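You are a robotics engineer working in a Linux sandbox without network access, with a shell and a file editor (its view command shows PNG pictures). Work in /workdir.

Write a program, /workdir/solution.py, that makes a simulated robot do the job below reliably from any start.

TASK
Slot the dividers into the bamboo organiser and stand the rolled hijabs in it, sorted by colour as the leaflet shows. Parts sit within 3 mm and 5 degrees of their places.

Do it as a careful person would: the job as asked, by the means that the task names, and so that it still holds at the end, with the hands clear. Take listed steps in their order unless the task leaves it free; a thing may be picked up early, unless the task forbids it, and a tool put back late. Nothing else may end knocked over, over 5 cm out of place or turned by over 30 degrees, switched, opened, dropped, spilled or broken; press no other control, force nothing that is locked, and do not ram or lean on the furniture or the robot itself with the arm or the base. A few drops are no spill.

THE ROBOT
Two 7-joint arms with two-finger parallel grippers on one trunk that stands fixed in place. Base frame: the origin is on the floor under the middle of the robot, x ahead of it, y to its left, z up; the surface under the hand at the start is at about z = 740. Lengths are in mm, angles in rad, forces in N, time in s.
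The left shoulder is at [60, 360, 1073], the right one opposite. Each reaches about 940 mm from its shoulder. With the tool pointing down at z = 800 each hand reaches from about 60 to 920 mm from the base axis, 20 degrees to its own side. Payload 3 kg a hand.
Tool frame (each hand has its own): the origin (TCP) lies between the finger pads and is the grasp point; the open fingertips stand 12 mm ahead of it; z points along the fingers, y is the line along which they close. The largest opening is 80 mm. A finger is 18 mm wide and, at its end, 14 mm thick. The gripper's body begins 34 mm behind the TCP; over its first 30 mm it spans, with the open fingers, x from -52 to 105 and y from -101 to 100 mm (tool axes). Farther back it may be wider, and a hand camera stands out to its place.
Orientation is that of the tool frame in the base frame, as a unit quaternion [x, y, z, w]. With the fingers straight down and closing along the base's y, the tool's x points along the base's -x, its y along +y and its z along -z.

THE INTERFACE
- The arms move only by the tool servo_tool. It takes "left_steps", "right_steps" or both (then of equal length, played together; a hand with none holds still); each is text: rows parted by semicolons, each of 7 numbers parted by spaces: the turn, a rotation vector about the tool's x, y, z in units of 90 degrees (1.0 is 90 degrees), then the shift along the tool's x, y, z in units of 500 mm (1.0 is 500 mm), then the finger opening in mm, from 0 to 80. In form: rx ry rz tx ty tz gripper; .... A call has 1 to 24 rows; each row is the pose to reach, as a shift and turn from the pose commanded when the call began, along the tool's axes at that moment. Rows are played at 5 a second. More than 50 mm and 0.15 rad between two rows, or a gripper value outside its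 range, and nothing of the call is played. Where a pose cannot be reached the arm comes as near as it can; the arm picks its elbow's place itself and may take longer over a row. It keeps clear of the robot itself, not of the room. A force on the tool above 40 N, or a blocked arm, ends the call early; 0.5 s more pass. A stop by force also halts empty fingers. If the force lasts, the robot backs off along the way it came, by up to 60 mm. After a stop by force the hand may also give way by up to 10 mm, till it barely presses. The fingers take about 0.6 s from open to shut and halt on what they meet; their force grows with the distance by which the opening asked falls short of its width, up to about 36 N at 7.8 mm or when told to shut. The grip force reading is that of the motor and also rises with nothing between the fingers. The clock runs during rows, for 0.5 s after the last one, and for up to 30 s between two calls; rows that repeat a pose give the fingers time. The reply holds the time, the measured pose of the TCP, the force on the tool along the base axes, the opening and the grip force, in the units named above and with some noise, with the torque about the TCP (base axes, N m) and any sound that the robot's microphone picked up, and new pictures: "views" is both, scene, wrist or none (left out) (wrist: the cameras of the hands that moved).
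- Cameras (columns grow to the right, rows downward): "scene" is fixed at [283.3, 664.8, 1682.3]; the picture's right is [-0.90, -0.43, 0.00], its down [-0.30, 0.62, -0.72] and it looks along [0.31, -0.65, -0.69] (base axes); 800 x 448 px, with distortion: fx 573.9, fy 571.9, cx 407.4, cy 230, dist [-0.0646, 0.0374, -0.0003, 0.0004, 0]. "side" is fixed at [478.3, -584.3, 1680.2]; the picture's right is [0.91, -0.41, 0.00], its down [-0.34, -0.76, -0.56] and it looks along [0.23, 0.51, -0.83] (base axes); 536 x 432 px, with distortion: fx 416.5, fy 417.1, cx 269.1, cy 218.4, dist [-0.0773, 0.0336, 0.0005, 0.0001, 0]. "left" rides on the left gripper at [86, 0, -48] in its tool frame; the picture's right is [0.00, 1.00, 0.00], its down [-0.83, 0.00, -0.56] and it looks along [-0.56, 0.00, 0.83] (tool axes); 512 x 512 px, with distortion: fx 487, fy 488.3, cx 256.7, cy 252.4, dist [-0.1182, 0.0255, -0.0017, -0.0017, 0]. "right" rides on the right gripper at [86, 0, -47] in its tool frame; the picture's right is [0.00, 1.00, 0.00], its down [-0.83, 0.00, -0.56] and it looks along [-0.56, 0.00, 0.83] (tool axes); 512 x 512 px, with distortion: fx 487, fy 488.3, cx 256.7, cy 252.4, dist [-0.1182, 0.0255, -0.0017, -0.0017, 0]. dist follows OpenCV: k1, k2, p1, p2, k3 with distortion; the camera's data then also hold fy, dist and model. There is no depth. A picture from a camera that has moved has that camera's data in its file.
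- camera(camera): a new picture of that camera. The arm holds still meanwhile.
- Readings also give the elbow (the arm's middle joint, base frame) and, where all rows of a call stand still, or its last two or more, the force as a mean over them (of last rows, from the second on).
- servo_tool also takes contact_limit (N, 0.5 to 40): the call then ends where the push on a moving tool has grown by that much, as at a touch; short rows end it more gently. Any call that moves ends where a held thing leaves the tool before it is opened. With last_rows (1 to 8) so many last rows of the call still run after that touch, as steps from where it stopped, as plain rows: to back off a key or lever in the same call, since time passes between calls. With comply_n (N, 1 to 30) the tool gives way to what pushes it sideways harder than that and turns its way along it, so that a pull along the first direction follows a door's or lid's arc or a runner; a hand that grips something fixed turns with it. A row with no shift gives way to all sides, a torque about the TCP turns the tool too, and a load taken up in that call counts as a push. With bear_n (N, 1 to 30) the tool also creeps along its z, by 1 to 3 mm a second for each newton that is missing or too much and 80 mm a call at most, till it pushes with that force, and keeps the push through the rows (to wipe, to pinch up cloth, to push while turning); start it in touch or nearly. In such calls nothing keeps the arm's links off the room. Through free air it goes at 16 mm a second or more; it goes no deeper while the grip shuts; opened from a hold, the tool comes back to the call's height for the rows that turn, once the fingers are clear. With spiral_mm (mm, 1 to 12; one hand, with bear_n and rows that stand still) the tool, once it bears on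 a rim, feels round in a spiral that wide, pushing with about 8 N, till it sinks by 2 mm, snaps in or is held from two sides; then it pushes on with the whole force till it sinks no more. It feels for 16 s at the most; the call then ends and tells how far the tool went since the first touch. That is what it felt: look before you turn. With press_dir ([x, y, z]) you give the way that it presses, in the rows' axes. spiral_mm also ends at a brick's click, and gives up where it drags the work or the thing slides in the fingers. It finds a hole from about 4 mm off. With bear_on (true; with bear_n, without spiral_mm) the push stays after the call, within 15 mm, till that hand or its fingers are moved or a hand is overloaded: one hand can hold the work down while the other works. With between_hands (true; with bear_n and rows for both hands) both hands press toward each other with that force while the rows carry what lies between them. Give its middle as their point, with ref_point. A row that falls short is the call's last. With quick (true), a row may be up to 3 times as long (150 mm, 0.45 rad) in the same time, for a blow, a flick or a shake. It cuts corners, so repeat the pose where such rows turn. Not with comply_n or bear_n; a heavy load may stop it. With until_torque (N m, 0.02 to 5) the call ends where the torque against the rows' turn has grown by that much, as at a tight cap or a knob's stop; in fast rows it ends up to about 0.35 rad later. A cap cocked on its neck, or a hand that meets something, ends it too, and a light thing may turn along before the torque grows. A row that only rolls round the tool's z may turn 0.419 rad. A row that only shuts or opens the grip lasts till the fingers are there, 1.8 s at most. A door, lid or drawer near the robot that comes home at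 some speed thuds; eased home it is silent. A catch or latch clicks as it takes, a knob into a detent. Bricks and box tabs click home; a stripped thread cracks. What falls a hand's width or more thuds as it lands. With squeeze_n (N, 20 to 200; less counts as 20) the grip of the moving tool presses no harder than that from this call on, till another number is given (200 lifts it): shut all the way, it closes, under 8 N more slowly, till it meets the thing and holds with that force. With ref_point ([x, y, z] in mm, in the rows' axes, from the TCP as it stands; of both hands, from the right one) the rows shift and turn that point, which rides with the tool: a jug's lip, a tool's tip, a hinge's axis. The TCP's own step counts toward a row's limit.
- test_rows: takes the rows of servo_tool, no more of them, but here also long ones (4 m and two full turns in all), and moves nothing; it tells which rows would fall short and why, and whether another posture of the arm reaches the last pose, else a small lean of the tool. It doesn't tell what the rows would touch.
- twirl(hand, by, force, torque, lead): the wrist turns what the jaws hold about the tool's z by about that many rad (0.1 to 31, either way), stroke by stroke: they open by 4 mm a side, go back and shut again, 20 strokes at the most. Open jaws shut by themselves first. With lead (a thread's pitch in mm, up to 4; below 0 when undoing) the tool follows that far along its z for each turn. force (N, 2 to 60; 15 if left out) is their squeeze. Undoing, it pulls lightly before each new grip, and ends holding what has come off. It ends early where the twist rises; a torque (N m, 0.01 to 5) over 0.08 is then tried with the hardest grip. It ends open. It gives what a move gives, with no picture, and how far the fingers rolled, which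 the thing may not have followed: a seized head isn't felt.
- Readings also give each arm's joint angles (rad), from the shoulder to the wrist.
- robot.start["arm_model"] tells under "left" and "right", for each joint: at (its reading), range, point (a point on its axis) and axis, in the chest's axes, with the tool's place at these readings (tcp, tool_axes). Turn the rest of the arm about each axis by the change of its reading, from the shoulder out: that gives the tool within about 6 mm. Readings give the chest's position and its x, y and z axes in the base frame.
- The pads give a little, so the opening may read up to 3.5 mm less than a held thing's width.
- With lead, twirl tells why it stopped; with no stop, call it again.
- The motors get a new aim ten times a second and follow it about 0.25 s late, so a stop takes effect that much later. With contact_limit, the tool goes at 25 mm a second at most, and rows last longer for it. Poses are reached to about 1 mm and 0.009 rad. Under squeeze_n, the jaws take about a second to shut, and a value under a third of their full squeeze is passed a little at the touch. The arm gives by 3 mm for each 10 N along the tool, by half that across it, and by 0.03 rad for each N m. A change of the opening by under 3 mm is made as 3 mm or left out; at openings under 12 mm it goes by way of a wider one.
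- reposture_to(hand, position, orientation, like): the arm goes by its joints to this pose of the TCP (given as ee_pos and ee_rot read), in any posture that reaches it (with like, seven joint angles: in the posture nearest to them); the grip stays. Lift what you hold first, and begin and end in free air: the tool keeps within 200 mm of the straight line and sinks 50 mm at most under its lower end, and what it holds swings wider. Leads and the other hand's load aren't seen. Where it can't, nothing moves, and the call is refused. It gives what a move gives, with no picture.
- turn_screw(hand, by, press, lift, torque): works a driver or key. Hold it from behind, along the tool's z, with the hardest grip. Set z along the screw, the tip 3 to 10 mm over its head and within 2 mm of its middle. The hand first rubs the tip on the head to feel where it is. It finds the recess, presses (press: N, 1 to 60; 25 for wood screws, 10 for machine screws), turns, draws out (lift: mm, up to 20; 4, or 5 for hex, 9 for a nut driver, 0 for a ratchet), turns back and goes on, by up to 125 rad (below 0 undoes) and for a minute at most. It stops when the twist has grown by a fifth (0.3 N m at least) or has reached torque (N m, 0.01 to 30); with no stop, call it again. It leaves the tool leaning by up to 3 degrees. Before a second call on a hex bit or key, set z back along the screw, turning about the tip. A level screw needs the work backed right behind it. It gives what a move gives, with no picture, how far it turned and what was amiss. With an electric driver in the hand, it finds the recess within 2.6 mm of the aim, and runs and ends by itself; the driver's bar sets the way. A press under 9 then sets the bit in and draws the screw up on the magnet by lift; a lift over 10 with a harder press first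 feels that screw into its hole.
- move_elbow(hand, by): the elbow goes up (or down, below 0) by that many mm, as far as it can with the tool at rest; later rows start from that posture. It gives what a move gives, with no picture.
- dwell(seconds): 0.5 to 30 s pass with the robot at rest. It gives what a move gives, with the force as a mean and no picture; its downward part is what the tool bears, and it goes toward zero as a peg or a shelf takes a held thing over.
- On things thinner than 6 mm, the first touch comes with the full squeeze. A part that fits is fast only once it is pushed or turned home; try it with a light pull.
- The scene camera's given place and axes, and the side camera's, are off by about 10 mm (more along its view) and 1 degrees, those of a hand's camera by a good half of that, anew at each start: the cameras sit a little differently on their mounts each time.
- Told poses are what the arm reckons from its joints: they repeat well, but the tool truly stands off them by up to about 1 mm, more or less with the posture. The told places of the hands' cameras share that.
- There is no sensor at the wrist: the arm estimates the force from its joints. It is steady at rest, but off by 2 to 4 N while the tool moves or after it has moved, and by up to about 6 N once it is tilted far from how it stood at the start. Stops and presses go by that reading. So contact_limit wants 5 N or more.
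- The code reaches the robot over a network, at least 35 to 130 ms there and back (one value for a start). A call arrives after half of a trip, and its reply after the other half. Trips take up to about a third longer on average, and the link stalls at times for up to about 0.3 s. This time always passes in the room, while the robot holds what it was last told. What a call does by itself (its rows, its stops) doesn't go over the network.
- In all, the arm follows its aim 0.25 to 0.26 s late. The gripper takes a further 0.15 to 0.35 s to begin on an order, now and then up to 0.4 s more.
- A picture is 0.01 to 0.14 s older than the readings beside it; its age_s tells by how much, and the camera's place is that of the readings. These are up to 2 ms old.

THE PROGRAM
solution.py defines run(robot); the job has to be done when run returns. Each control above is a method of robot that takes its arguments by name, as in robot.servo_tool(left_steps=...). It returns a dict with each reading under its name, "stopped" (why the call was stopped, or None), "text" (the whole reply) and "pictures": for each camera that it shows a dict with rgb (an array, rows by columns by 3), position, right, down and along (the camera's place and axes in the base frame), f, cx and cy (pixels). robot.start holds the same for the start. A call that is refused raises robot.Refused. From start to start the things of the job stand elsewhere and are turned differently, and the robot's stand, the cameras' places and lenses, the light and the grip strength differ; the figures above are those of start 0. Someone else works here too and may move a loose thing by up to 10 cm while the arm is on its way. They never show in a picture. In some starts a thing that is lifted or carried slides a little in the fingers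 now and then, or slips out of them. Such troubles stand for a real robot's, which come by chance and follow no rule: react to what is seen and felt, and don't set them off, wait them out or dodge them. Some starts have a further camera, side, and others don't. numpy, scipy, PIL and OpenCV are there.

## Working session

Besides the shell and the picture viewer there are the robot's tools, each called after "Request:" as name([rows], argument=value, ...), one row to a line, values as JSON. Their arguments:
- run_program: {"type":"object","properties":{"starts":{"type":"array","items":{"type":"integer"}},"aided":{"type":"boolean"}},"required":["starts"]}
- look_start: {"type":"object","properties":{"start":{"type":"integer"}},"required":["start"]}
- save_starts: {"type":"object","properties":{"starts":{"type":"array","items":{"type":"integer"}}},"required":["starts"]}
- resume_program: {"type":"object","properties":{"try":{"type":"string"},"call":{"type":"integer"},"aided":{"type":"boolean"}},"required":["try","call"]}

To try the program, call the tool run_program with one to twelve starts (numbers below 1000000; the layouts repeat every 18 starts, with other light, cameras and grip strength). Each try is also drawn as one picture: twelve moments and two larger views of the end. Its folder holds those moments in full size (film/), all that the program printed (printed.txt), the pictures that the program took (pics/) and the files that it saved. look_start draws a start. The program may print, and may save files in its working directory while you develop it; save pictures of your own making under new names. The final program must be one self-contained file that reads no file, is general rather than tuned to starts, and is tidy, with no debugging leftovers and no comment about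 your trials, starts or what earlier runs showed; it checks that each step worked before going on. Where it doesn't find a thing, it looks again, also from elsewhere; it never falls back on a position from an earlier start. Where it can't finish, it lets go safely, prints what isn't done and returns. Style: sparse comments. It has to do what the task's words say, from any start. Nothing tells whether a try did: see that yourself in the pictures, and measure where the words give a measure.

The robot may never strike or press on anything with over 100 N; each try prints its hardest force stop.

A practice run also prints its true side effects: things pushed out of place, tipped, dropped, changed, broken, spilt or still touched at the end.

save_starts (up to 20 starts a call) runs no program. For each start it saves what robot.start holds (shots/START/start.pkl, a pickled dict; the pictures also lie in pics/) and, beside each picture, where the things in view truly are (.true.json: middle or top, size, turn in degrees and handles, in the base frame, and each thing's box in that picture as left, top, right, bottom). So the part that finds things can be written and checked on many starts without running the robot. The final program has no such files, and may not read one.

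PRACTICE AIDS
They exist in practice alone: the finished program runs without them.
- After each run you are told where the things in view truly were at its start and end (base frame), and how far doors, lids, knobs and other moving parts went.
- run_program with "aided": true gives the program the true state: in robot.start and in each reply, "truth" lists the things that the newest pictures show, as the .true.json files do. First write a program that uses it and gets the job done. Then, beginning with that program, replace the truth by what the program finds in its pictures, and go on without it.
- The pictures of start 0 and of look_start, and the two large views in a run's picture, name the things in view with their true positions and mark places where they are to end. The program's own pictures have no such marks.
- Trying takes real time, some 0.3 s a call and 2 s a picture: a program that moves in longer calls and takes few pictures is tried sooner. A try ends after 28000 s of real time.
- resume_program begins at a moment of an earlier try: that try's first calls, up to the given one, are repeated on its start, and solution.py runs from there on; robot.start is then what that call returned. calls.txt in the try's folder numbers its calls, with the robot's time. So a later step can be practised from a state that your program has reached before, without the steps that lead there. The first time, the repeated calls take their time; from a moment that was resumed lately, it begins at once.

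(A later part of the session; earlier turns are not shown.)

```bash
cd /workdir; cat dev/p4_job.py
```

```text
# ---------------------------------------------------------------- the job

GROOVES = ([(True, shift(0, y, FLOOR + LONG_HALF[2] - TRAY_HALF[2])) for y in LONG_GROOVES]
           + [(False, shift(x, 0, FLOOR + SHORT_HALF[2] - TRAY_HALF[2]) @ turn('z', 90)) for x in SHORT_GROOVES])
CELLS = {colour: shift(x, y, FLOOR + ROLL_HALF[2] - TRAY_HALF[2])
         for row, y in zip(PLAN, (64.3, 0, -64.3)) for colour, x in zip(row, (-96.3, -32, 32, 96.3))}
NO_PLAN = (np.inf, None, None, None)
ATTEMPTS = 8


def face_holds(divider, pitches):
    """Ways to hold a divider by its faces at the top edge, each with its drawback."""
    offsets = (0, 16, -16, 32, -32, 48, -48, 80, -80) if divider.is_long else (0, 16, -16, 48, -48, 62, -62)
    return [(abs(offset) / 25 + abs(pitch) / 5 + (divider.is_long and offset == 0), tool((offset, 0, 28), yaw, pitch))
            for yaw, pitch, offset in itertools.product((0, 180), pitches, offsets)]


def edge_holds(divider):
    """Ways to hold a fallen divider by its long edges: (drawback, hold, how far the fingertips may touch)."""
    holds, offsets = [], span(divider.half[0] - 16, 16)
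    across = [(10, 0, 0)] + [(4, pitch, lean) for pitch in (0, 15, -15, 30, -30) for lean in (0, 7, -7)]
    for side, yaw, offset, (depth, pitch, lean) in itertools.product((90, -90), (0, 180), offsets, across):
        hold = shift(offset) @ turn('x', side) @ tool((0, 0, depth), yaw, pitch, lean)
        drawback = 8 + depth / 6 + abs(pitch) / 12 + abs(lean) / 3 + abs(abs(offset) - 64) / 20
        holds.append((drawback, hold, 17 - depth))
    rise = abs(divider.pose[2, 2])
    if 0.15 < rise < 0.7 and abs(divider.pose[2, 0]) < 0.3:
        for yaw, offset, pitch in itertools.product((0, 180), offsets, (0, 15, -15)):
            at = carry(divider.pose, (offset, 0, 0)) + (0, 0, 8 - rise * divider.half[2])
            hold = inv(divider.pose) @ tool(at, heading(divider.pose) + yaw, pitch)
            holds.append((20 + abs(pitch) / 4 + abs(offset) / 40, hold, 10))
    return holds


def leaned(divider, hold, lean, above=0.0):
    """The hand astride the standing divider, and once the grip has tipped it on its foot."""
    up = np.sign(hold[2, 3])
    foot = shift(z=-up * divider.half[2])
    grasp = divider.pose @ foot @ turn('x', lean) @ inv(foot) @ hold
    straddle = grasp.copy()
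    straddle[:3, 3] = (divider.pose @ shift(z=up * above) @ hold)[:3, 3]
    return straddle, grasp


def resting(hold):
    """How a roll in this hold can be put on the table: the angle it is tipped by, and its pose over the spot."""
    tipped = 90 * int(np.searchsorted((50, 140), slant(hold)))
    return tipped, shift(z=ROLL_HALF[0 if tipped == 90 else 2]) @ turn('y', tipped)


def fallen_holds(roll):
    """Ways to hold a fallen roll from which it can be put down, each with its drawback."""
    fingers, body = hand_points(66)
    holds = []
    for angle, along, facing in itertools.product(range(0, 181, 15), (34, 29, 15, 0, -15, -29, -34), (0, 180)):
        hold = tool((0, 0, along), 0, angle) @ turn('z', facing)
        if (Roll(inv(hold)).distance(body).min() > 2
                and carry(resting(hold)[1] @ hold, np.vstack([fingers, body]))[:, 2].min() > 4):
            drawback = angle / 25 if angle < 50 else 6 + abs(along) / 30 + 6 * (angle > 140)
            holds += [(drawback + 2 * (abs(along) > 30), turn('z', spin) @ hold) for spin in range(0, 360, 20)]
    return [(drawback, hold) for drawback, hold in holds if slant(roll.pose @ hold) < 50]


def require(condition, trouble):
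    if not condition:
        raise Trouble(trouble)


class Job:
    def __init__(self, robot):
        self.arms = [Arm(robot, 'left'), Arm(robot, 'right')]
        self.scene = Scene()
        self.awkward = []

    # moving about

    def other(self, arm):
        return self.arms[arm is self.arms[0]]

    def nearer(self, point):
        return self.arms[int(point[1] < 0)]

    def holder(self):
        return next((arm for arm in self.arms if arm.held), None)

    def shun(self, arm, pose, trouble):
        """Gives up a step, and makes later plans avoid this pose."""
        self.awkward.append((arm, pose))
        raise Trouble(trouble)

    def reach(self, arm, *stops, goal=None, **options):
        if not arm.move(*stops, **options):
            self.shun(arm, stops[-1] if goal is None else goal, 'the %s hand was held up' % arm.name)

    def travel(self, arm, pose, grip=None, height=TRAVEL, goal=None):
        stops = [pose]
        if np.linalg.norm(pose[:2, 3] - arm.aim[:2, 3]) > 15 or apart(arm.aim, pose)[1] > 12:
            stops = [at_height(p, height) for p in (arm.aim, pose) if p[2, 3] < height - 5] + stops
        if not arm.move(*stops, grip=grip, rest=1):
            if arm.reply['stopped'] or arm.pose[2, 3] < height - 5:
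                self.shun(arm, pose if goal is None else goal, 'the %s hand was held up' % arm.name)
            # The way led out of reach, so the hand goes round nearer to the shoulder.
            inward = shift(*70 * unit((arm.shoulder - arm.aim[:3, 3])[:2]))
            above = at_height(pose, max(height, pose[2, 3]))
            self.reach(arm, inward @ arm.aim, inward @ above, above, pose, goal=goal, rest=1)
        if not arm.held:
            arm.ease()

    def park(self, arm):
        if apart(arm.aim, arm.home)[0] > 10:
            self.travel(arm, arm.home)

    def view(self, arm, target, distance, yaw=0.0, pitch=-15.0):
        pose = arm.viewpoint(np.array(target, float), distance, yaw, pitch)
        if pose is not None:
            self.park(self.other(arm))
            self.travel(arm, pose, None if arm.held else 80)
        return arm.look()

    def cost(self, arm, pose, opening, but=(), touch=0):
        """How awkward it is for the arm to come down to this pose; inf where it can't."""
        way = [backed(pose, by) for by in ((0,) if slant(pose) < 20 else (0, 25, 50, 75))]
        reach = min(arm.spare_reach(p) for p in (pose, way[-1], at_height(way[-1], max(TRAVEL, pose[2, 3]))))
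        if reach < 4 or slant(pose) > 52:
            return np.inf
        room = min(self.scene.room(p, opening, but, touch) for p in way)
        if slant(pose) > 20:
            room = min(room, clearance(arm.wrists(pose), self.scene.solids(but)) - 88)
        failures = sum(a is arm and np.linalg.norm(p[:2, 3] - pose[:2, 3]) < 20 and apart(p, pose)[1] < 7
                       for a, p in self.awkward)
        return np.inf if room < 3 else 20 / reach + 15 / room + abs(arm.roll(pose) + 20) / 150 + 3 * failures

    def lay(self, arm, place, opening=None):
        """Lowers the held thing until it rests at this place, lets go and backs off."""
        thing, hand = arm.held, place @ inv(arm.in_hand)
        self.park(self.other(arm))
        self.travel(arm, raised(hand, 35), goal=hand)
        for _ in range(2):
            if arm.pose[2, 3] > hand[2, 3] + 6:
                arm.move(raised(hand, -5), step=3, contact_limit=8)
        arm.release(opening or arm.opening + 16)
        self.scene.lose(thing)
        self.reach(arm, backed(arm.aim, 50), step=12)

    # finding things

    def calibrate(self, arm):
        s = arm.side
        for x, y in ((600, 30 * s), (600, -120 * s), (500, 120 * s), (700, 0), (600, 30 * s)):
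            first = self.view(arm, (x, y, RIM), 440, 0, -12)
            tray, score = find_tray([first])
            if score < 0.25:
                continue
            views = [self.view(arm, (*tray.at[:2], RIM), 340, s * yaw, pitch)
                     for yaw, pitch in ((55, -15), (0, 8), (-60, -20), (-125, -5))]
            mount, share = calibrate(views, [first], tray)
            if share > 0.8:
                arm.mount = mount
                return tray, [first] + views
        raise Trouble("the organiser wasn't found")

    def survey(self):
        scene = self.scene = Scene()
        views, pairs = [], []
        for arm in self.arms:
            tray, seen = self.calibrate(arm)
            if scene.tray and np.linalg.norm(scene.tray.at - tray.at) < 8:
                arm.rebase(scene.tray.at - tray.at, seen)
            else:
                scene.tray = tray
            x, y = tray.at[:2]
            pairs.append([self.view(arm, (x + 215, y + arm.side * out, RIM), 330, 0, 0) for out in (30, 150)])
            seen += pairs[-1] + [self.view(arm, (x + ahead, y + arm.side * 255, RIM + 28), 370, 0, -22)
                                 for ahead in (110, -130)]
            arm.align_readings()
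            for view in seen:
                scene.note_rolls(view)
            views += seen
        front, back = (e or 0.0 for e in label_evidence(views, scene.tray, scene.rolls))
        require(abs(front - back) > 0.15, "the organiser's label wasn't made out")
        if back > front:
            scene.tray.pose = scene.tray.pose @ turn('z', 180)
        scene.leaflet = find_leaflet(pairs)
        require(scene.leaflet, "the leaflet wasn't found")
        scene.spare = find_racked(pairs[0] + pairs[1], True, [scene.tray, scene.leaflet], scene.solids())
        self.sweep(lambda: len(scene.rolls) >= len(CELLS), scene.tray.at, views)

    def sweep(self, done, near, seen=()):
        """Looks over the table for standing rolls from one place outwards, until done() holds."""
        spots = np.array([(x, y, RIM + 28) for x in range(260, 901, 40) for y in range(-500, 461, 40)], float)
        spots = spots[self.scene.leaflet.distance(spots) > 60]
        spots = spots[np.argsort(np.linalg.norm(spots - near, axis=1))]
        for view in seen:
            spots = spots[~shows_tops(view, spots)]
        while len(spots) and not done():
            target = spots[np.linalg.norm(spots - spots[0], axis=1) < 130].mean(0)
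            view = self.view(self.nearer(target), target, 370, 0, -25)
            self.scene.note_rolls(view)
            spots = spots[1:][~shows_tops(view, spots[1:])]

    def look_round(self, at):
        arm = self.nearer(at)
        views = [self.view(arm, (*at[:2], TABLE + 45), 380, arm.side * yaw, pitch)
                 for yaw, pitch in ((60, 0), (0, -28), (-15, 5), (-85, 0), (-150, -5))]
        for view in views:
            self.scene.note_rolls(view)
        return views

    def search(self, find, near):
        """Looks round one place after another, from this one outwards, till find(views, place) gives a thing."""
        places = [np.array([x, y, RIM]) for x in (380, 700) for y in (-340, -50, 240)]
        for place in [near] + sorted(places, key=lambda p: np.linalg.norm(p - near)):
            thing = find(self.look_round(place), place)
            if thing and np.linalg.norm((thing.at - place)[:2]) > 100:
                thing = find(self.look_round(thing.at), thing.at)
            if thing:
                return thing
        raise Trouble("it wasn't found")

    def overlook_tray(self, arm):
        """A view of the tray from above, wherever it has got to."""
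        scene = self.scene
        for yaw in (0, 40, -40):
            view = self.view(arm, scene.tray.at + (12, 0, TRAY_HALF[2]), 330, yaw, -25)
            pose = scene.sight_tray(view)
            if pose is not None:
                scene.move_tray(pose)
                return view
            wide = self.view(arm, (*scene.tray.at[:2], RIM), 480, yaw, -25)
            guess = find_tray([wide])[0].pose
            if guess[:3, 0] @ scene.tray.pose[:3, 0] < 0:
                guess = guess @ turn('z', 180)
            pose = scene.sight_tray(wide, guess)
            if pose is not None:
                scene.move_tray(pose)
        raise Trouble("the organiser wasn't found")

    def find_divider(self, is_long):
        """The nearest divider of this kind in its rack, freshly measured."""
        scene = self.scene
        x, y = scene.tray.at[:2]
        known = sorted((d.at for d in scene.spare if d.is_long == is_long), key=lambda at: at[0])
        side = 1 if is_long else -1
        targets = known[:1] + [(x + 200, y + side * out, RIM - 29) for out in (140, 0, 280, -140, -280)]
        rest = [d for d in scene.spare if d.is_long != is_long]

        def look(at, distance=300, pitch=0):
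            view = self.view(self.nearer(at), at, distance, 0, pitch)
            scene.note_rolls(view)
            return find_racked([view], is_long, [scene.tray, scene.leaflet] + rest, scene.tray.parts() + scene.rolls)

        for target, stance in itertools.product(targets, ((), (380, -12))):
            found = look(target, *stance)
            if found and np.linalg.norm(found[0].at - target) > 45:
                found = look(found[0].at) or found
            if found:
                scene.spare = rest + found
                return found[0]
        scene.spare = rest
        scene.lost_dividers.append(np.array(targets[0]))
        raise Trouble("it wasn't found")

    def find_lost_divider(self, is_long, groove):
        """The divider last lost, however it lies, and whether it is down in this groove."""
        scene = self.scene
        scene.lying, seated = [], []

        def find(views, place):
            seated[:] = [scene.seated(views, is_long, groove)]
            return seated[0] or find_fallen_divider(views, is_long, scene.solids())

        divider = self.search(find, scene.lost_dividers.pop())
        scene.lost_dividers.append(divider.at)
        return divider, divider is seated[0]

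    def find_roll(self, colour):
        """The standing roll of this colour; one that has fallen is stood up first."""
        scene = self.scene

        def find(views, place):
            roll = scene.roll(colour)
            if roll and roll.stands and top_evidence(views, roll) > 0:
                return roll
            scene.rolls = [r for r in scene.rolls if r.colour not in (colour, None)]
            return find_fallen_roll(views, typical, scene.solids(), place)

        typical = scene.shades[colour]
        if colour not in scene.strays:
            near = scene.last_seen.get(colour, scene.tray.at)
            self.sweep(lambda: scene.roll(colour), near)
            if scene.roll(colour):
                return scene.roll(colour)
            scene.strays[colour] = near
        for _ in range(8):
            scene.forget(scene.roll(colour))
            scene.lying = [thing for thing in scene.lying if getattr(thing, 'colour', None) != colour]
            roll = self.search(find, scene.strays[colour])
            if roll in scene.rolls:
                del scene.strays[colour]
                return roll
            roll.colour, scene.strays[colour] = colour, roll.at
            scene.lying.append(roll)
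            self.turn_up(roll)
        raise Trouble("it won't stand")

    def make_room(self, thing, plan):
        """Moves the standing roll that most hinders plan(ignored things); False if no rolls are to blame."""
        near = [roll for roll in self.scene.rolls if thing.distance(roll.top) < 150]
        free = [roll for roll in near if self.plan_roll(roll, None)[1]]
        if not free or plan(near)[1] is None:
< truncated lines 313-462 >
...1], 76)

    def hand_over(self, arm, groove):
        """Passes a divider that is held by its edges to the other hand, which takes it by its faces."""
        taker, divider = self.other(arm), arm.held
        _, pose, hold = self.plan_handover(arm, groove)
        require(hold is not None, "it can't be handed over")
        self.park(taker)
        self.travel(arm, pose @ inv(arm.in_hand), height=1010)
        divider.pose = arm.pose @ arm.in_hand
        self.travel(taker, leaned(divider, hold, 0, 70)[0], 80, goal=divider.pose @ hold)
        self.pinch(taker, divider, hold, 0, 32)
        arm.release(76)
        self.reach(arm, backed(arm.aim, 70), step=15)
        self.park(arm)

    def spot(self, arm):
        """This hand's own view of its work, and the other's in this hand's reckoning."""
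        own, view = arm.look(), self.other(arm).look()
        view.blockers += hand_solids(arm.pose, arm.opening)
        require(self.scene.refine_tray(own) and self.scene.anchor(view), 'the organiser has been moved')
        return own, view

    def measure_hold(self, arm):
        """Finds how the divider has slid or turned between the fingers."""
        scene, divider = self.scene, arm.held
        view = self.spot(arm)[1]
        others = scene.solids([divider])
        for wide in (3, 1):
            search_edges([view], divider, {0: wide * span(4, 0.5), 2: wide * span(5, 0.5),
                                           4: wide * span(0.07, 0.005)}, others)
        share, _ = fit_edges([view], divider, (5, 0, 5, 0, 0.06, 0), others)
        print('   hold', round(share, 2), _)
        require(share > 0.5, "it isn't seen in the hand")
        arm.in_hand = inv(arm.pose) @ divider.pose

    def insert(self, arm, groove):
        """Slides the held divider down its grooves; it is still held afterwards."""
        scene, divider = self.scene, arm.held
        place = self.plan_seat(arm, divider, inv(arm.in_hand), groove)[1]

        def hand(above, nudge=(0, 0)):
            return raised(scene.tray.pose @ place @ shift(*nudge), above) @ inv(arm.in_hand)

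        divider.pose = arm.aim @ arm.in_hand
        start = raised(arm.aim, max(0, RIM + 51 - divider.lowest))
        height = max(start[2, 3], at_height(hand(0), 912)[2, 3])
        halfway = shift(*(hand(0) - start)[:2, 3] / 2) @ start
        self.reach(arm, start, halfway, at_height(hand(0), height), hand(88), goal=hand(0), rest=1)
        for nudge in ((0, 0), (0, 0), (0, 1.2), (0, -1.2), (1.2, 0), (-1.2, 0)):
            for _ in range(3):
                self.measure_hold(arm)
                off = apart(arm.pose, hand(88))
                print('   off', untwist(inv(raised(scene.tray.pose @ place, 88)) @ divider.pose) * [1, 1, 1, 57, 57, 57])
                if off[0] < 3 and off[1] < 1.5:
                    break
                self.reach(arm, hand(88), rest=1)
            self.reach(arm, hand(64, nudge), step=10, rest=1)
            arm.settle(hand(64, nudge), 0.6)
            entered, before = arm.move(hand(46, nudge), step=2, contact_limit=8), arm.in_hand
            self.measure_hold(arm)
            print('   entry', apart(before, arm.in_hand))
            if entered and apart(before, arm.in_hand)[1] < 1.5:
                arm.move(raised(arm.aim, -45.5), step=4, contact_limit=10)
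                if arm.pose[2, 3] < hand(16)[2, 3]:
                    return
            print('  NOTE entry failed', nudge)
            self.reach(arm, at_height(arm.aim, hand(88)[2, 3]), step=10, rest=1)
        raise Trouble("it didn't go into its grooves")

    def slot(self, is_long, groove):
        scene = self.scene
        if not self.holder() and scene.lost_dividers:
            divider, seated = self.find_lost_divider(is_long, groove)
            if seated:
                return scene.fit(divider, groove)
            scene.lying.append(divider)
            print('   found', divider.at, round(slant(divider.pose @ FLIP)))
            require(self.lift_divider(divider, groove) or not scene.over_tray(divider), "the hand can't get at it")
        if self.holder() and slant(inv(self.holder().in_hand)) > 50:
            self.hand_over(self.holder(), groove)
        arm = self.holder()
        if arm:
            self.park(arm)
            self.post_spotter(arm, arm.held, inv(arm.in_hand), groove)
        else:
            require(self.lift_divider(self.find_divider(is_long), groove), "the hand can't get at it")
            arm = self.holder()
        divider = arm.held
        self.insert(arm, groove)
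        arm.release(18)
        scene.lose(divider)
        self.reach(arm, raised(arm.aim, 110), rest=1)
        require(scene.seated(self.spot(arm), is_long, groove), "it isn't right down in its grooves")
        scene.fit(divider, groove)

    # rolls

    def plan_stand(self, arm, roll, hold, place):
        """The cost of the best turn for standing a held roll down, with the fingers on a diagonal, and that turn."""
        diagonal = 45 - heading(hold @ FLIP)
        return min((self.cost(arm, place @ turn('z', diagonal + yaw) @ hold, 60, [roll]), diagonal + yaw)
                   for yaw in range(0, 360, 90))

    def plan_roll(self, roll, place):
        """The best (cost, arm, hold) for taking a standing roll to this place, or to any."""
        best = NO_PLAN[:3]
        for arm, pitch in itertools.product(self.arms, (0, 6, 12, 18)):
            hold = tool((0, 0, ROLL_HALF[2] - 17), 0, pitch)
            base = pitch / 4 - arm.side * roll.at[1] / 300
            if base > best[0]:
                continue
            cost, yaw = min((self.cost(arm, roll.pose @ turn('z', yaw) @ hold, 66, [roll]), yaw)
                            for yaw in range(0, 360, 15))
            total = base + cost + (0 if place is None else self.plan_stand(arm, roll, hold, place)[0])
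            if total < best[0]:
                best = (total, arm, turn('z', yaw) @ hold)
        return best

    def plan_aside(self, arm, roll, hold, away_from=None):
        """The best (cost, pose) on the table for a held roll: standing, or else ready to be turned further up."""
        tipped, rest = resting(hold)
        spin = turn('z', -np.degrees(np.arctan2(hold[1, 2], hold[0, 2])))
        next_hold = tool((0, 0, 29 if tipped == 90 else -29), 0, tipped - 45)
        spots = [spot for spot in self.scene.free_spots(roll.at, 62 if slant(hold) < 20 else 80)
                 if away_from is None or away_from.distance(spot) > 150]
        best = NO_PLAN[:2]
        for (rank, spot), yaw in itertools.product(enumerate(spots[:150:5]), range(0, 360, 30)):
            place, total = shift(*spot) @ turn('z', yaw) @ rest, rank / 5
            if total < best[0]:
                total += self.cost(arm, place @ spin @ hold, 66, [roll])
            if total < best[0] and tipped:
                total += min(self.cost(either, place @ next_hold, 66, [roll]) for either in self.arms)
            if total < best[0]:
                best = (total, place @ spin)
        return best

    def plan_fallen(self, roll, but=()):
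        """The best (cost, arm, hold) for taking a fallen roll and putting it down nearer to standing."""
        plans = []
        for arm, (drawback, hold) in itertools.product(self.arms, fallen_holds(roll)):
            grasp = roll.pose @ hold
            cost = drawback + slant(grasp) / 25 + 4 * abs(grasp[2, 1]) + self.cost(arm, grasp, 66, [roll, *but])
            plans.append((cost, arm, hold))
        plans.sort(key=lambda plan: plan[0])
        return next((plan for plan in plans[:30] if plan[0] < np.inf
                     and (but or self.plan_aside(plan[1], roll, plan[2])[0] < np.inf)), NO_PLAN[:3])

    def grip_roll(self, arm, roll, hold):
        grasp = roll.pose @ hold
        self.reach(arm, grasp, step=5, contact_limit=8)
        arm.move(grip=0)
        if not 43 < arm.opening < 51:
            self.scene.lose(roll)
            self.shun(arm, grasp, 'the grip missed it')
        arm.take(roll)
        arm.in_hand[1, 3] = 0
        return arm

    def turn_up(self, roll):
        """Brings a fallen roll a step nearer to standing on the table."""
        _, arm, hold = self.plan_fallen(roll)
        if arm is None:
            return require(self.make_room(roll, lambda but: self.plan_fallen(roll, but)), "the hand can't get at it")
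        print('   fallen', roll.colour, roll.at, round(slant(roll.pose @ FLIP)), arm.name, round(_, 1), round(slant(hold)), round(slant(roll.pose @ hold)))
        self.park(self.other(arm))
        self.travel(arm, backed(roll.pose @ hold, 55), 66, goal=roll.pose @ hold)
        self.grip_roll(arm, roll, hold)
        self.reach(arm, raised(arm.aim, 40), step=10)
        self.put_aside(arm)

    def fetch_roll(self, colour, place=None):
        scene = self.scene
        roll = self.find_roll(colour)
        _, arm, hold = self.plan_roll(roll, None if place is None else scene.tray.pose @ place)
        if arm is None and place is not None:
            self.clear_away(colour)
            raise Trouble("one hand can't take it all the way")
        require(arm, "the hand can't get at it")
        self.park(self.other(arm))
        self.travel(arm, raised(roll.pose @ hold, 75), 66)
        expected = roll.at
        scene.note_rolls(arm.look())
        if roll.seen_in < scene.pictures:
            scene.forget(roll)
        require(scene.roll(colour) is roll and np.linalg.norm(roll.at - expected) < 8, 'it has been moved')
        self.reach(arm, raised(roll.pose @ hold, 36))
        return self.grip_roll(arm, roll, hold)

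    def put_aside(self, arm, away_from=None):
        place = self.plan_aside(arm, arm.held, inv(arm.in_hand), away_from)[1]
        require(place is not None, 'there is no room to put it down')
        self.lay(arm, place)

    def clear_away(self, colour, away_from=None):
        self.put_aside(self.fetch_roll(colour), away_from)
        self.find_roll(colour)

    def set_down(self, arm, cell):
        scene, roll = self.scene, arm.held
        place = cell @ turn('z', self.plan_stand(arm, roll, inv(arm.in_hand), scene.tray.pose @ cell)[1])

        def hand(above):
            return raised(scene.tray.pose @ place, above) @ inv(arm.in_hand)

        self.travel(arm, at_height(hand(0), 932), height=932)
        self.reach(arm, hand(88), rest=1)
        require(scene.refine_tray(arm.look()), 'the organiser has been moved')
        self.reach(arm, hand(68), step=10)
        if arm.move(hand(3), step=4, contact_limit=10, rest=1):
            arm.settle(hand(3))
            arm.move(hand(0.3), contact_limit=10)
        require(arm.pose[2, 3] < hand(25)[2, 3], "it didn't go into its cell")
        arm.release(60)
        roll.pose = shift(*(scene.tray.pose @ place)[:3, 3])
        self.reach(arm, raised(arm.aim, 60))

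    def misplacement(self, roll, colour):
        return np.linalg.norm(roll.at - (self.scene.tray.pose @ CELLS[colour])[:3, 3])

    def stand(self, colour):
        scene = self.scene
        for roll in scene.rolls:
            if roll.colour not in (colour, None) and self.misplacement(roll, colour) < 30:
                self.clear_away(roll.colour)
        arm = self.fetch_roll(colour, CELLS[colour])
        self.set_down(arm, CELLS[colour])
        scene.note_rolls(self.overlook_tray(arm))
        roll = scene.roll(colour)
        require(roll and roll.seen_in == scene.pictures, "it isn't seen standing in its cell")
        print('   placed', colour, self.misplacement(roll, colour))
        require(self.misplacement(roll, colour) < 1.7, "it doesn't stand in the middle of its cell")

    def check_rolls(self):
        self.scene.note_rolls(self.overlook_tray(self.nearer(self.scene.tray.at)))
        for colour in CELLS:
            roll = self.find_roll(colour)
            print('   check', colour, self.misplacement(roll, colour))
            if self.misplacement(roll, colour) > 2.1:
                self.stand(colour)

    # the whole

    def withdraw(self):
        for arm in sorted(self.arms, key=lambda a: (a.held is not None, -a.aim[2, 3])):
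            low = arm.aim[2, 3] < TRAVEL - 25
            if not arm.held and (low or self.holder()):
                if arm.grip < arm.opening - 1:
                    arm.move(grip=arm.opening + 12)
                arm.move(backed(arm.aim, 45), step=15)
            if arm.aim[2, 3] < TRAVEL - 25:
                arm.move(at_height(arm.aim, TRAVEL), step=20)
            if not arm.held and arm.aim[2, 3] >= TRAVEL - 25:
                arm.move(arm.home)

    def recover(self):
        """After a step has failed: hands up, the tray found afresh, and every roll standing."""
        self.withdraw()
        if self.scene.leaflet:
            arm = self.holder()
            self.overlook_tray(self.other(arm) if arm else self.nearer(self.scene.tray.at))
            if arm and isinstance(arm.held, Roll):
                self.put_aside(arm)
            for colour in list(self.scene.strays):
                self.find_roll(colour)

    def insist(self, step, *arguments):
        """Tries a step till it works; gives the last trouble if it never does."""
        for attempt in range(ATTEMPTS):
            try:
                if attempt:
                    self.recover()
                step(*arguments)
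                return None
            except Exception as error:
                trouble = error
                print('  NOTE', step.__name__, arguments[:1], trouble, '' if isinstance(error, Trouble) else traceback.format_exc())
                if isinstance(trouble, Dropped):
                    self.scene.lose(trouble.thing)
        return trouble

    def retire(self):
        """Puts down whatever is still held, and takes the hands away."""
        self.withdraw()
        arm = self.holder()
        if arm and isinstance(arm.held, Roll):
            self.put_aside(arm)
        elif arm and arm.came_from[2, 3] < RIM + 60 and self.cost(
                arm, arm.came_from @ inv(arm.in_hand), arm.opening + 16, [arm.held], 13) < np.inf:
            self.lay(arm, arm.came_from)
        elif arm:
            self.lay_divider(arm)
        for arm in self.arms:
            self.park(arm)

    def do(self):
        steps = [('looking over the table', self.survey)]
        steps += [('slotting divider %d' % (n + 1), self.slot, *groove) for n, groove in enumerate(GROOVES)]
        steps += [('standing the %s hijab' % colour, self.stand, colour) for colour in CELLS]
        steps += [('checking the hijabs', self.check_rolls)]
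        for done, (_, step, *arguments) in enumerate(steps):
            trouble = self.insist(step, *arguments)
            if trouble:
                print('Not done: %s (%s).' % (', '.join(left[0] for left in steps[done:]), trouble))
                break
        trouble = self.insist(self.retire)
        if trouble:
            print('Not done: taking the hands away (%s).' % trouble)


def run(robot):
    Job(robot).do()
```

```bash
cd /workdir; sed -n 310,465p dev/p4_job.py
```

```text
        near = [roll for roll in self.scene.rolls if thing.distance(roll.top) < 150]
        free = [roll for roll in near if self.plan_roll(roll, None)[1]]
        if not free or plan(near)[1] is None:
            return False
        self.clear_away(min(free, key=lambda roll: (plan([roll])[0], thing.distance(roll.top))).colour, thing)
        return True

    # dividers

    def plan_seat(self, arm, divider, hold, groove, but=()):
        """The cost of the better way round to put a held divider in, and that place in the tray."""
        places = [groove @ turn('z', flip) for flip in (0, 180)]
        costs = [self.cost(arm, self.scene.tray.pose @ place @ hold, 18, [divider, *but]) for place in places]
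        return min(costs), places[int(np.argmin(costs))]

    def plan_divider(self, divider, groove, but=()):
        """The best (cost, arm, hold, lean) for taking a divider; lean is None for a hold by its long edges."""
        best, ignored = NO_PLAN, [divider, *but]
        pitches = (0, 8, -8) if divider.racked else (0, 8, -8, 20, -20)
        holds = face_holds(divider, pitches)
        if divider.pose[2, 2] < 0:
            holds = [(30 + base, turn('x', 180) @ hold) for base, hold in holds]
        for arm, (base, hold) in itertools.product(self.arms, holds):
            if base > best[0]:
                continue
            if hold[2, 3] > 0:
                base += self.plan_seat(arm, divider, hold, groove, but)[0]
            for lean in (0, 3, -3, 6, -6, 9, -9, 12, -12):
                total = base + abs(lean) / 2.5
                if total < best[0]:
                    total += max(self.cost(arm, pose, 18, ignored) for pose in leaned(divider, hold, lean))
                if total < best[0]:
                    best = (total, arm, hold, lean)
        if divider.racked:
            return best
        for arm, (total, hold, touch) in itertools.product(self.arms, edge_holds(divider)):
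            if total < best[0]:
                total += self.cost(arm, divider.pose @ hold, 70, ignored, touch)
            if total < best[0]:
                best = (total, arm, hold, None)
        return best

    def plan_handover(self, arm, groove):
        """The best (cost, the divider's pose in the air, the other hand's hold)."""
        taker, divider, given = self.other(arm), arm.held, inv(arm.in_hand)
        best = NO_PLAN[:3]
        for base, hold in face_holds(divider, (0, 8, -8)):
            points = carry(hold, np.vstack(hand_points(30)))
            room = min(solid.distance(points).min() for solid in hand_solids(given, arm.opening))
            if room < 12:
                continue
            base += 100 / room + self.plan_seat(taker, divider, hold, groove)[0]
            for yaw in range(0, 360, 15):
                pose = shift(500, 0, 1010) @ turn('z', yaw) @ turn('x', -45 * np.sign(given[1, 2]))
                total = base + 8 * (0.71 - taker.side * pose[1, 2])
                if total < best[0]:
                    total += self.cost(arm, pose @ given, 58, [divider]) + self.cost(taker, pose @ hold, 30, [divider])
                if total < best[0]:
                    best = (total, pose, hold)
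        return best

    def post_spotter(self, arm, divider, hold, groove):
        """Sets the other arm where its camera sees most of a divider that this one holds over the groove."""
        spotter, tray = self.other(arm), self.scene.tray
        hanging = Divider(raised(tray.pose @ self.plan_seat(arm, divider, hold, groove)[1], 70), divider.is_long)
        target = (hanging.at + tray.at) / 2 + (0, 0, 10)
        best = (-np.inf, None)
        for turned, distance in itertools.product((0, 20, -20, 40, -40, 180, 160, 200, 140, 220), (420, 370)):
            pose = spotter.aimed(target, distance, heading(hanging.pose) + 90 + turned, 16)
            if spotter.spare_reach(pose) > 15 and pose[0, 3] < hanging.at[0] + 40:
                eye = (pose @ spotter.camera)[:3, 3]
                points = carry(hanging.pose, hanging.edges(eye)[0])
                hidden = np.any([solid.hides(eye, points, 1.5) for solid in hand_solids(hanging.pose @ hold, 4)], 0)
                aside = spotter.side * (pose[1, 3] - hanging.at[1])
                best = max(best, (np.sum(~hidden) + min(aside, 120), pose), key=lambda entry: entry[0])
        require(best[1] is not None, "the groove can't be watched")
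        self.travel(spotter, best[1], 80)

    def pinch(self, arm, divider, hold, lean, opening):
        """From above a divider's top edge, takes it by its faces."""
        view, other, before = arm.look(), self.other(arm), divider.pose
        others = self.scene.rolls + self.scene.tray.parts() + hand_solids(other.pose, other.opening)
        search_edges([view], divider, {1: span(opening / 3, 0.5), 5: span(opening / 900, 0.005)}, others)
        share, visible = fit_edges([view], divider, (0, 5, 0, 0, 0, 0.05), others)
        print('   hover', arm.name, round(share, 2), visible, hold[0, 3], lean)
        if share < 0.45 or visible < 30:
            divider.pose = before
        straddle, grasp = leaned(divider, hold, lean)
        if share < 0.45 and (divider.racked or visible > 60):
            self.shun(arm, grasp, 'it has been moved')
        arm.move(grip=opening)
        self.reach(arm, leaned(divider, hold, lean, 22)[0], goal=grasp)
        self.reach(arm, straddle, goal=grasp, step=3, contact_limit=8)
        arm.move(grasp, grip=0, step=2, rest=5)
        if not 1.5 < arm.opening < 6:
            self.shun(arm, grasp, 'the grip missed it')
        divider.pose = arm.pose @ inv(hold)
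        arm.take(divider)

    def lift_divider(self, divider, groove):
        """Takes a divider, first moving any rolls that are in the way; False if the hand can't get at it."""
        scene = self.scene
        _, arm, hold, lean = self.plan_divider(divider, groove)
        while arm is None:
            if not self.make_room(divider, lambda but: self.plan_divider(divider, groove, but)):
                return False
            _, arm, hold, lean = self.plan_divider(divider, groove)
        self.overlook_tray(arm)
        print('   lift', divider.racked, divider.at, round(slant(divider.pose @ FLIP)), arm.name, round(_, 1), lean, hold[:3, 2], hold[0, 3])
        if lean is None:
            grasp = divider.pose @ hold
            self.travel(arm, backed(grasp, 30), 70, goal=grasp)
            arm.move(grasp, step=2, contact_limit=7)
            arm.move(grip=0)
            print('   edges', arm.opening, arm.pose[:3, 3] - grasp[:3, 3])
            if not 30 < arm.opening < 60:
                self.shun(arm, grasp, 'the grip missed it')
            arm.take(divider)
            arm.in_hand[1, 3] = 0
            way, usable = raised(arm.aim, 30), abs(hold[2, 2]) < 0.14 and arm.opening > 54
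        else:
            hover, grasp = leaned(divider, hold, lean, 70)
            self.travel(arm, hover, 80, goal=grasp)
            if divider.racked:
                self.post_spotter(arm, divider, hold, groove)
            self.pinch(arm, divider, hold, lean, 18)
            way, usable = leaned(divider, hold, 0, 20)[0], hold[2, 3] > 0
        if not divider.racked:
            scene.lost_dividers.pop()
        self.reach(arm, way, step=10)
        if not usable:
            self.lay_divider(arm)
            raise Trouble('it had to be laid flat first')
        return True

    def lay_divider(self, arm):
        """Puts the held divider down on a free part of the table, so that it comes to lie flat."""
        divider, hold, solids = arm.held, inv(arm.in_hand), self.scene.solids([arm.held])
        rest = min((turn('x', swing) for swing in range(0, 360, 5) if abs(wrap(swing, 180)) >= 30),
                   key=lambda pose: slant(pose @ hold))
        rest = raised(rest, -Divider(rest, divider.is_long).lowest)
        best = NO_PLAN[:2]
        for (rank, spot), yaw in itertools.product(enumerate(self.scene.free_spots(divider.at, 90)[:120:4]),
                                                   range(0, 360, 30)):
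            place = shift(*spot) @ turn('z', yaw) @ rest
            gap = min(solid.distance(Divider(place, divider.is_long).face()).min() for solid in solids)
            total = rank / 5 + 200 / gap if gap > 5 else np.inf
            if total < best[0]:
                total += self.cost(arm, place @ hold, 76, [divider], 13)
            if total < best[0]:
                best = (total, place)
        require(best[1] is not None, 'there is no room to put it down')
        self.lay(arm, best[1], 76)

    def hand_over(self, arm, groove):
        """Passes a divider that is held by its edges to the other hand, which takes it by its faces."""
```

```bash
cd /workdir; cat dev/p3_scene.py; cat dev/exE.py dev/f.sh
```

```text
# ---------------------------------------------------------------- what is known of the table

def shows_tops(view, tops):
    """Whether a roll's spiral at each of these points could be made out."""
    sight = view.eye - tops
    whole = [view.sees(tops + corner) for corner in itertools.product((-21, 21), (-21, 21), (0,))]
    return np.all(whole, 0) & (np.linalg.norm(sight, axis=1) < 450) & (unit(sight)[:, 2] > 0.7)


class Scene:
    def __init__(self):
        self.tray = self.leaflet = None
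        self.rolls, self.spare, self.lying = [], [], []
        self.last_seen, self.strays, self.lost_dividers = {}, {}, []
        self.shades = {colour: shade(rgb) for colour, rgb in COLOURS.items()}
        self.pictures = 0

    def roll(self, colour):
        return next((roll for roll in self.rolls if roll.colour == colour), None)

    def loose(self, but=()):
        return [thing for thing in self.rolls + self.spare + self.lying if thing not in but]

    def solids(self, but=()):
        return self.tray.parts() + self.loose(but) + ([self.leaflet] if self.leaflet else [])

    def room(self, pose, opening, but=(), touch=0):
        """The least gap between the hand at this pose and anything else; the last mm of the fingers may touch."""
        fingers, body = hand_points(opening)
        points = carry(pose, np.vstack([fingers - (0, 0, touch), body]))
        within = 140 if slant(pose) < 15 else 260
        return clearance(points, [s for s in self.solids(but) if s.distance(pose[:3, 3]) < within])

    def free_spots(self, near, margin):
        """Places on the table that are this far from everything, the handiest first."""
        far_side = min([self.tray.at[0] + 60] + [d.at[0] - 90 for d in self.spare])
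        spots = np.array([(x, y, TABLE + 30) for x in np.arange(330, far_side, 20) for y in range(-380, 281, 20)])
        gaps = np.min([solid.distance(spots) for solid in self.solids()], 0)
        spots = spots[gaps > min(margin, gaps.max() - 8)] - (0, 0, 30)
        return sorted(spots, key=lambda p: np.linalg.norm(p - near) / 4 + np.linalg.norm(p - self.tray.at))

    def forget(self, thing):
        for things in (self.rolls, self.spare, self.lying):
            things[:] = [other for other in things if other is not thing]

    def lose(self, thing):
        """Notes that a thing is somewhere near its last place, in a pose that has yet to be seen."""
        self.forget(thing)
        if isinstance(thing, Roll):
            self.strays[thing.colour] = thing.at
        else:
            self.lost_dividers.append(thing.at)

    def fit(self, divider, groove):
        """Notes that the divider last lost has turned up in this groove."""
        self.lost_dividers.pop()
        self.tray.dividers.append((groove, divider.half))

    def over_tray(self, divider):
        return any(self.tray.covers(point, -WALL) for point in divider.face())

    def note_rolls(self, view):
        self.pictures += 1
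        for top, colour in find_tops(view, RIM + 31):
            z = TABLE + 2 * ROLL_HALF[2] + FLOOR * self.tray.covers(top)
            top = view.eye + (top - view.eye) * (view.eye[2] - z) / (view.eye[2] - top[2])
            roll = next((r for r in self.rolls if np.linalg.norm(r.top - top) < 22
                         and np.linalg.norm(np.median(r.shades, 0) - colour) < 0.25), None)
            if roll is None:
                roll = Roll(np.eye(4))
                self.rolls.append(roll)
            roll.pose, roll.seen_in = shift(*top) @ shift(z=-ROLL_HALF[2]), self.pictures
            roll.shades.append(colour)
            roll.trail.append(top)
        self.rolls = [roll for roll in self.rolls
                      if roll.seen_in == self.pictures or not shows_tops(view, roll.top[None])[0]]
        self.name_rolls()

    def name_rolls(self):
        if self.rolls:
            shades = np.array([np.median(roll.shades, 0) for roll in self.rolls])
            cost = ((shades[:, None] - shade(list(COLOURS.values()))) ** 2).sum(2)
            cost += np.array([[0.03 * np.tanh((self.pictures - roll.seen_in) / 5)] for roll in self.rolls])
            names = dict(zip(*linear_sum_assignment(cost)))
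            for i, roll in enumerate(self.rolls):
                roll.colour = list(COLOURS)[names[i]] if i in names else None
                self.last_seen[roll.colour], self.shades[roll.colour] = roll.at, shades[i]

    def sight_tray(self, view, guess=None, slack=FLAT):
        """Where a picture of the whole tray shows it; None if it isn't near the guess."""
        tray = Tray(self.tray.pose if guess is None else guess)
        search_edges([view], tray, {0: span(6, 1), 1: span(6, 1), 5: span(0.02, 0.01)}, self.loose())
        share, visible = fit_edges([view], tray, slack, self.loose())
        return tray.pose if share > 0.7 and visible > 100 else None

    def move_tray(self, pose):
        for roll in self.rolls:
            if self.tray.covers(roll.at) and roll.at[2] < RIM:
                roll.pose = pose @ inv(self.tray.pose) @ roll.pose
        self.tray.pose = pose

    def refine_tray(self, view):
        """Takes what a close view of part of the rim adds; False if it gainsays the tray's place."""
        tray = Tray(self.tray.pose)
        share, visible = fit_edges([view], tray, (1.5, 1.5, 0, 0, 0, 0.002), self.loose(), reaches=(7, 3))
        if share > 0.7 and visible > 25:
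            self.move_tray(tray.pose)
        return share > 0.4 or visible < 40

    def seated(self, views, is_long, groove):
        """The divider that these views show right down in this groove, if there is one."""
        seat = self.tray.pose @ groove
        divider, others = Divider(seat, is_long), self.solids()
        search_edges(views, divider, {1: span(2, 0.5), 2: span(16, 0.5), 4: span(0.06, 0.01)}, others)
        share, visible = fit_edges(views, divider, (0, 2, 5, 0, 0.05, 0.01), others, reaches=(5, 2.5))
        off = np.abs(untwist(inv(seat) @ divider.pose))
        print('   seated', round(share, 2), visible, off * [1, 1, 1, 57, 57, 57])
        down = off[2] + 0.6 * divider.half[0] * off[4] < 2.4 and off[1] < 2.6
        return divider if down and share > 0.65 and visible > 40 else None

    def anchor(self, view):
        """Corrects the view so that it shows the tray just where it is held to be."""
        pose = self.sight_tray(view, slack=(3, 3, 2, 0.004, 0.004, 0.02))
        if pose is None or apart(pose, self.tray.pose)[0] > 6:
            return False
        view.pose = self.tray.pose @ inv(pose) @ view.pose
        return True
_insert = Job.insert; _SEEN = set(); _R = []
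def _xinsert(self, arm, groove):
    if not _R: _R.append(np.random.default_rng(int(abs(self.scene.tray.at[0]) * 1000)))
    n = len(self.scene.tray.dividers); d = arm.held
    if n not in _SEEN and d.racked:
        _SEEN.add(n); r = _R[0]
        start = raised(arm.aim, RIM + 51 - Divider(arm.aim @ arm.in_hand, d.is_long).lowest)
        toward = shift(*unit((self.scene.tray.at - start[:3, 3])[:2]) * 45) @ start
        poses = arm.between(arm.aim, start, 45) + [toward]
        k = int(r.choice([0, 1, 1, 2, 2]))
        held, arm.held = arm.held, None
        arm.move(*poses[:k + 1], step=50) if k < 2 else arm.move(*poses[:-1], shift(*unit((self.scene.tray.at - start[:3, 3])[:2]) * r.uniform(3, 30)) @ start, step=50)
        print('   FORCED', n, k, arm.pose[:3, 3])
        arm.move(grip=r.uniform(7, 14)); arm.held = held; arm.move(grip=0)
    return _insert(self, arm, groove)
Job.insert = _xinsert
Job.stand = Job.check_rolls = lambda *a: None
for r in "$@"; do echo == $r; grep -v ' look ' /workdir/runs/$r/dbg.txt | grep -v -E '^   (seated|hover|hold|off|entry|ERR|check|placed|wrist|lift True)|^FINAL|slipped out|lay stopped|lift_divider stopped' | sed 's/stopped in row.*as asked;.*got/touch/' | cut -c1-130 | uniq -c | sed 's/^ *1 //' ; done
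```

```bash
cd /workdir; cat dev/p0_geom.py
```

```text
"""Slots the dividers into the bamboo organiser and stands the rolled hijabs in it by colour."""
import itertools

import cv2
import numpy as np
from scipy import ndimage
from scipy.optimize import least_squares, linear_sum_assignment
from scipy.spatial.transform import Rotation

TABLE = 740.0
TRAY_HALF = np.array([134.0, 102.0, 32.0])
WALL, FLOOR = 6.0, 5.0
RIM = TABLE + 2 * TRAY_HALF[2]
LONG_HALF = np.array([127.0, 2.0, 29.0])
SHORT_HALF = np.array([95.0, 2.0, 29.0])
ROLL_HALF = np.array([24.0, 24.0, 46.0])
LONG_GROOVES = (32.0, -32.0)
SHORT_GROOVES = (-64.0, 0.0, 64.0)
SPIRAL_PITCH = 5.8
SPIRAL_BIAS = np.array([0.0, 0.55, 0.0])
TRAVEL = 950.0

# The leaflet's plan, from the back row to the row by the label, each from left to right.
PLAN = (('green', 'teal', 'blue', 'purple'),
        ('yellow', 'orange', 'red', 'pink'),
        ('white', 'tan', 'brown', 'black'))
COLOURS = {'green': (88, 110, 66), 'teal': (49, 99, 97), 'blue': (46, 59, 92), 'purple': (98, 67, 105),
           'yellow': (184, 149, 52), 'orange': (135, 70, 38), 'red': (122, 44, 48), 'pink': (155, 106, 112),
           'white': (182, 179, 172), 'tan': (167, 141, 107), 'brown': (85, 59, 44), 'black': (48, 47, 47)}


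# ---------------------------------------------------------------- geometry

def shift(x=0.0, y=0.0, z=0.0):
    T = np.eye(4)
    T[:3, 3] = x, y, z
    return T


def turn(axis, degrees):
    i, j = {'x': (1, 2), 'y': (2, 0), 'z': (0, 1)}[axis]
    c, s = np.cos(np.radians(degrees)), np.sin(np.radians(degrees))
    T = np.eye(4)
    T[i, i], T[i, j], T[j, i], T[j, j] = c, -s, s, c
    return T


def twist(v):
    T = shift(*v[:3])
    T[:3, :3] = cv2.Rodrigues(np.array(v[3:], float))[0]
    return T


def untwist(T):
    return np.r_[T[:3, 3], Rotation.from_matrix(T[:3, :3]).as_rotvec()]


def inv(T):
    return np.linalg.inv(T)


def carry(T, points):
    return np.asarray(points, float) @ T[:3, :3].T + T[:3, 3]


def unit(v):
    return v / np.maximum(np.linalg.norm(v, axis=-1, keepdims=True), 1e-9)


def heading(T):
    return np.degrees(np.arctan2(T[1, 0], T[0, 0]))


def wrap(degrees, period=360.0):
    return (degrees + period / 2) % period - period / 2


def raised(pose, by):
    return shift(z=by) @ pose


def at_height(pose, z):
    return raised(pose, z - pose[2, 3])


def backed(pose, by):
    return pose @ shift(z=-by)


def slant(pose):
    """How far a tool is from pointing straight down, in degrees."""
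    return np.degrees(np.arccos(np.clip(-pose[2, 2], -1, 1)))


def apart(A, B):
    """Distance in mm and angle in degrees between two poses."""
    v = untwist(inv(A) @ B)
    return np.linalg.norm(v[:3]), np.degrees(np.linalg.norm(v[3:]))


class Solid:
    """A box, or a cylinder about its z, with its origin in the middle."""

    def __init__(self, pose, half, is_round=False):
        self.pose, self.half, self.is_round = pose, np.array(half, float), is_round

    @property
    def at(self):
        return self.pose[:3, 3]

    @property
    def lowest(self):
        return self.at[2] - np.abs(self.pose[2, :3]) @ self.half

    def distance(self, points):
        p = np.abs(carry(inv(self.pose), points))
        if self.is_round:
            p = np.stack([np.hypot(p[..., 0], p[..., 1]), p[..., 2]], -1)
        d = p - self.half[-p.shape[-1]:]
        return np.linalg.norm(np.maximum(d, 0), axis=-1) + np.minimum(d.max(-1), 0)

    def hides(self, eye, points, grow=0.0):
        return self.entry(eye, points, grow) < 1

    def entry(self, eye, points, grow=0.0):
        """The share of the way from the eye to each point at which this is met; inf if it isn't."""
        back = inv(self.pose)
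        start = carry(back, eye)
        ray = carry(back, points) - start + 1e-9
        half = self.half + grow
        a, b = (-half - start) / ray, (half - start) / ray
        enter, leave = np.minimum(a, b), np.maximum(a, b)
        if self.is_round:
            square = (ray[:, :2] ** 2).sum(1)
            middle = -(ray[:, :2] @ start[:2]) / square
            gap = middle ** 2 - (start[:2] @ start[:2] - half[0] ** 2) / square
            root = np.where(gap > 0, np.sqrt(np.abs(gap)), -1.0)
            enter[:, 0], leave[:, 0] = middle - root, middle + root
        first = np.maximum(enter.max(1), 0)
        return np.where(first < leave.min(1), first, np.inf)


def clearance(points, solids):
    return min([points[:, 2].min() - TABLE] + [solid.distance(points).min() for solid in solids])


def along_lines(lines, spacing):
    """Points and tangents spread over line segments."""
    points, tangents = [], []
    for a, b in np.asarray(lines, float):
        n = max(2, int(np.linalg.norm(b - a) / spacing))
        points.append(a + (b - a) * ((np.arange(n) + 0.5) / n)[:, None])
        tangents.append(np.tile(unit(b - a), (n, 1)))
    return np.vstack(points), np.vstack(tangents)


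# ---------------------------------------------------------------- pictures

class View:
    """A picture with its camera's place, as told and as corrected."""

    def __init__(self, picture):
        self.rgb = np.asarray(picture['rgb'], np.float32)
        self.focal = np.array([picture['f'], picture.get('fy', picture['f'])])
        self.centre = np.array([picture['cx'], picture['cy']])
        self.dist = np.array(picture.get('dist', np.zeros(5)), float)
        self.told = shift(*picture['position'])
        axes = np.array([picture['right'], picture['down'], picture['along']]).T
        self.told[:3, :3] = Rotation.from_matrix(axes).as_matrix()
        self.pose = self.told
        self.blockers = []

    @property
    def eye(self):
        return self.pose[:3, 3]

    def project(self, points, pose=None):
        pose = self.pose if pose is None else pose
        q = (np.asarray(points, float) - pose[:3, 3]) @ pose[:3, :3]
        depth = np.maximum(q[..., 2], 1e-3)
        x, y = np.clip(q[..., 0] / depth, -1.2, 1.2), np.clip(q[..., 1] / depth, -1.2, 1.2)
        k1, k2, p1, p2, k3 = self.dist
        r = x * x + y * y
        bent = [x * k + 2 * p1 * x * y + p2 * (r + 2 * x * x),
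                y * k + 2 * p2 * x * y + p1 * (r + 2 * y * y)]
        return np.stack(bent, -1) * self.focal + self.centre

    def rays(self, pixels):
        K = np.array([[self.focal[0], 0, self.centre[0]], [0, self.focal[1], self.centre[1]], [0, 0, 1]])
        flat = cv2.undistortPoints(np.array(pixels, float).reshape(-1, 1, 2), K, self.dist).reshape(-1, 2)
        return unit(np.c_[flat, np.ones(len(flat))] @ self.pose[:3, :3].T)

    def on_level(self, pixels, z):
        rays = self.rays(pixels)
        return self.eye + rays * (z - self.eye[2]) / np.minimum(rays[:, 2:], -0.2)

    def inside(self, pixels, border=3):
        size = np.array(self.rgb.shape[1::-1])
        return ((pixels >= border) & (pixels <= size - 1 - border)).all(-1)

    def sees(self, points, others=(), border=6):
        points = np.atleast_2d(points)
        seen = self.inside(self.project(points), border)
        for solid in [*self.blockers, *others]:
            seen &= ~solid.hides(self.eye, points, 1.5)
        return seen

    def sample(self, pixels, image=None):
        image = self.rgb if image is None else image
        flat = np.asarray(pixels, np.float32).reshape(len(pixels), -1, 2)
        values = cv2.remap(image, flat[..., 0], flat[..., 1], cv2.INTER_LINEAR, borderMode=cv2.BORDER_REPLICATE)
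        return values.reshape(np.shape(pixels)[:-1] + image.shape[2:])

    def flatten(self, plane, xs, ys):
        """The picture redrawn on a plane's grid (rows follow ys), and where it has data."""
        x, y = np.meshgrid(xs, ys)
        points = carry(plane, np.stack([x, y, 0 * x], -1))
        pixels = self.project(points)
        valid = self.inside(pixels)
        for solid in self.blockers:
            valid[valid] = ~solid.hides(self.eye, points[valid], 1.5)
        return self.sample(pixels), valid

    def normals(self, points, tangents):
        pixels = self.project(points)
        along = unit(self.project(points + 0.2 * tangents) - pixels)
        return pixels, np.stack([-along[:, 1], along[:, 0]], -1)

    def edge_profiles(self, pixels, normals, reach):
        """Edge strength at half-pixel steps across each of the given edge points."""
        steps = np.arange(-reach - 2.5, reach + 2.6, 0.5)
        sideways = np.stack([normals[:, 1], -normals[:, 0]], -1)
        grid = (pixels[:, None, None] + steps[:, None, None] * normals[:, None, None]
                + np.arange(-2, 3)[:, None] * sideways[:, None, None])
        colour = self.sample(grid).mean(2)
        slope = ndimage.gaussian_filter1d(colour, 1.3, axis=1, order=1)
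        level = ndimage.gaussian_filter1d(colour.mean(2), 4, axis=1)
        return steps[5:-5], (np.linalg.norm(slope, axis=2) * 100 / (level + 40))[:, 5:-5]

    def find_edges(self, points, tangents, reach):
        """For each model point: the edge's pixel, its normal, and whether one was found."""
        pixels, normals = self.normals(points, tangents)
        steps, strength = self.edge_profiles(pixels, normals, reach)
        inner = strength[:, 1:-1]
        peaks = (inner >= strength[:, :-2]) & (inner > strength[:, 2:]) & (inner > 1.2)
        merit = np.where(peaks, np.sqrt(inner) * np.exp(-(steps[1:-1] / reach) ** 2), 0)
        rows, best = np.arange(len(points)), merit.argmax(1) + 1
        a, b, c = (strength[rows, best + k] for k in (-1, 0, 1))
        offset = steps[best] + 0.25 * np.clip((a - c) / np.minimum(a - 2 * b + c, -1e-6), -1, 1)
        return pixels + offset[:, None] * normals, normals, merit.max(1) > 0
```

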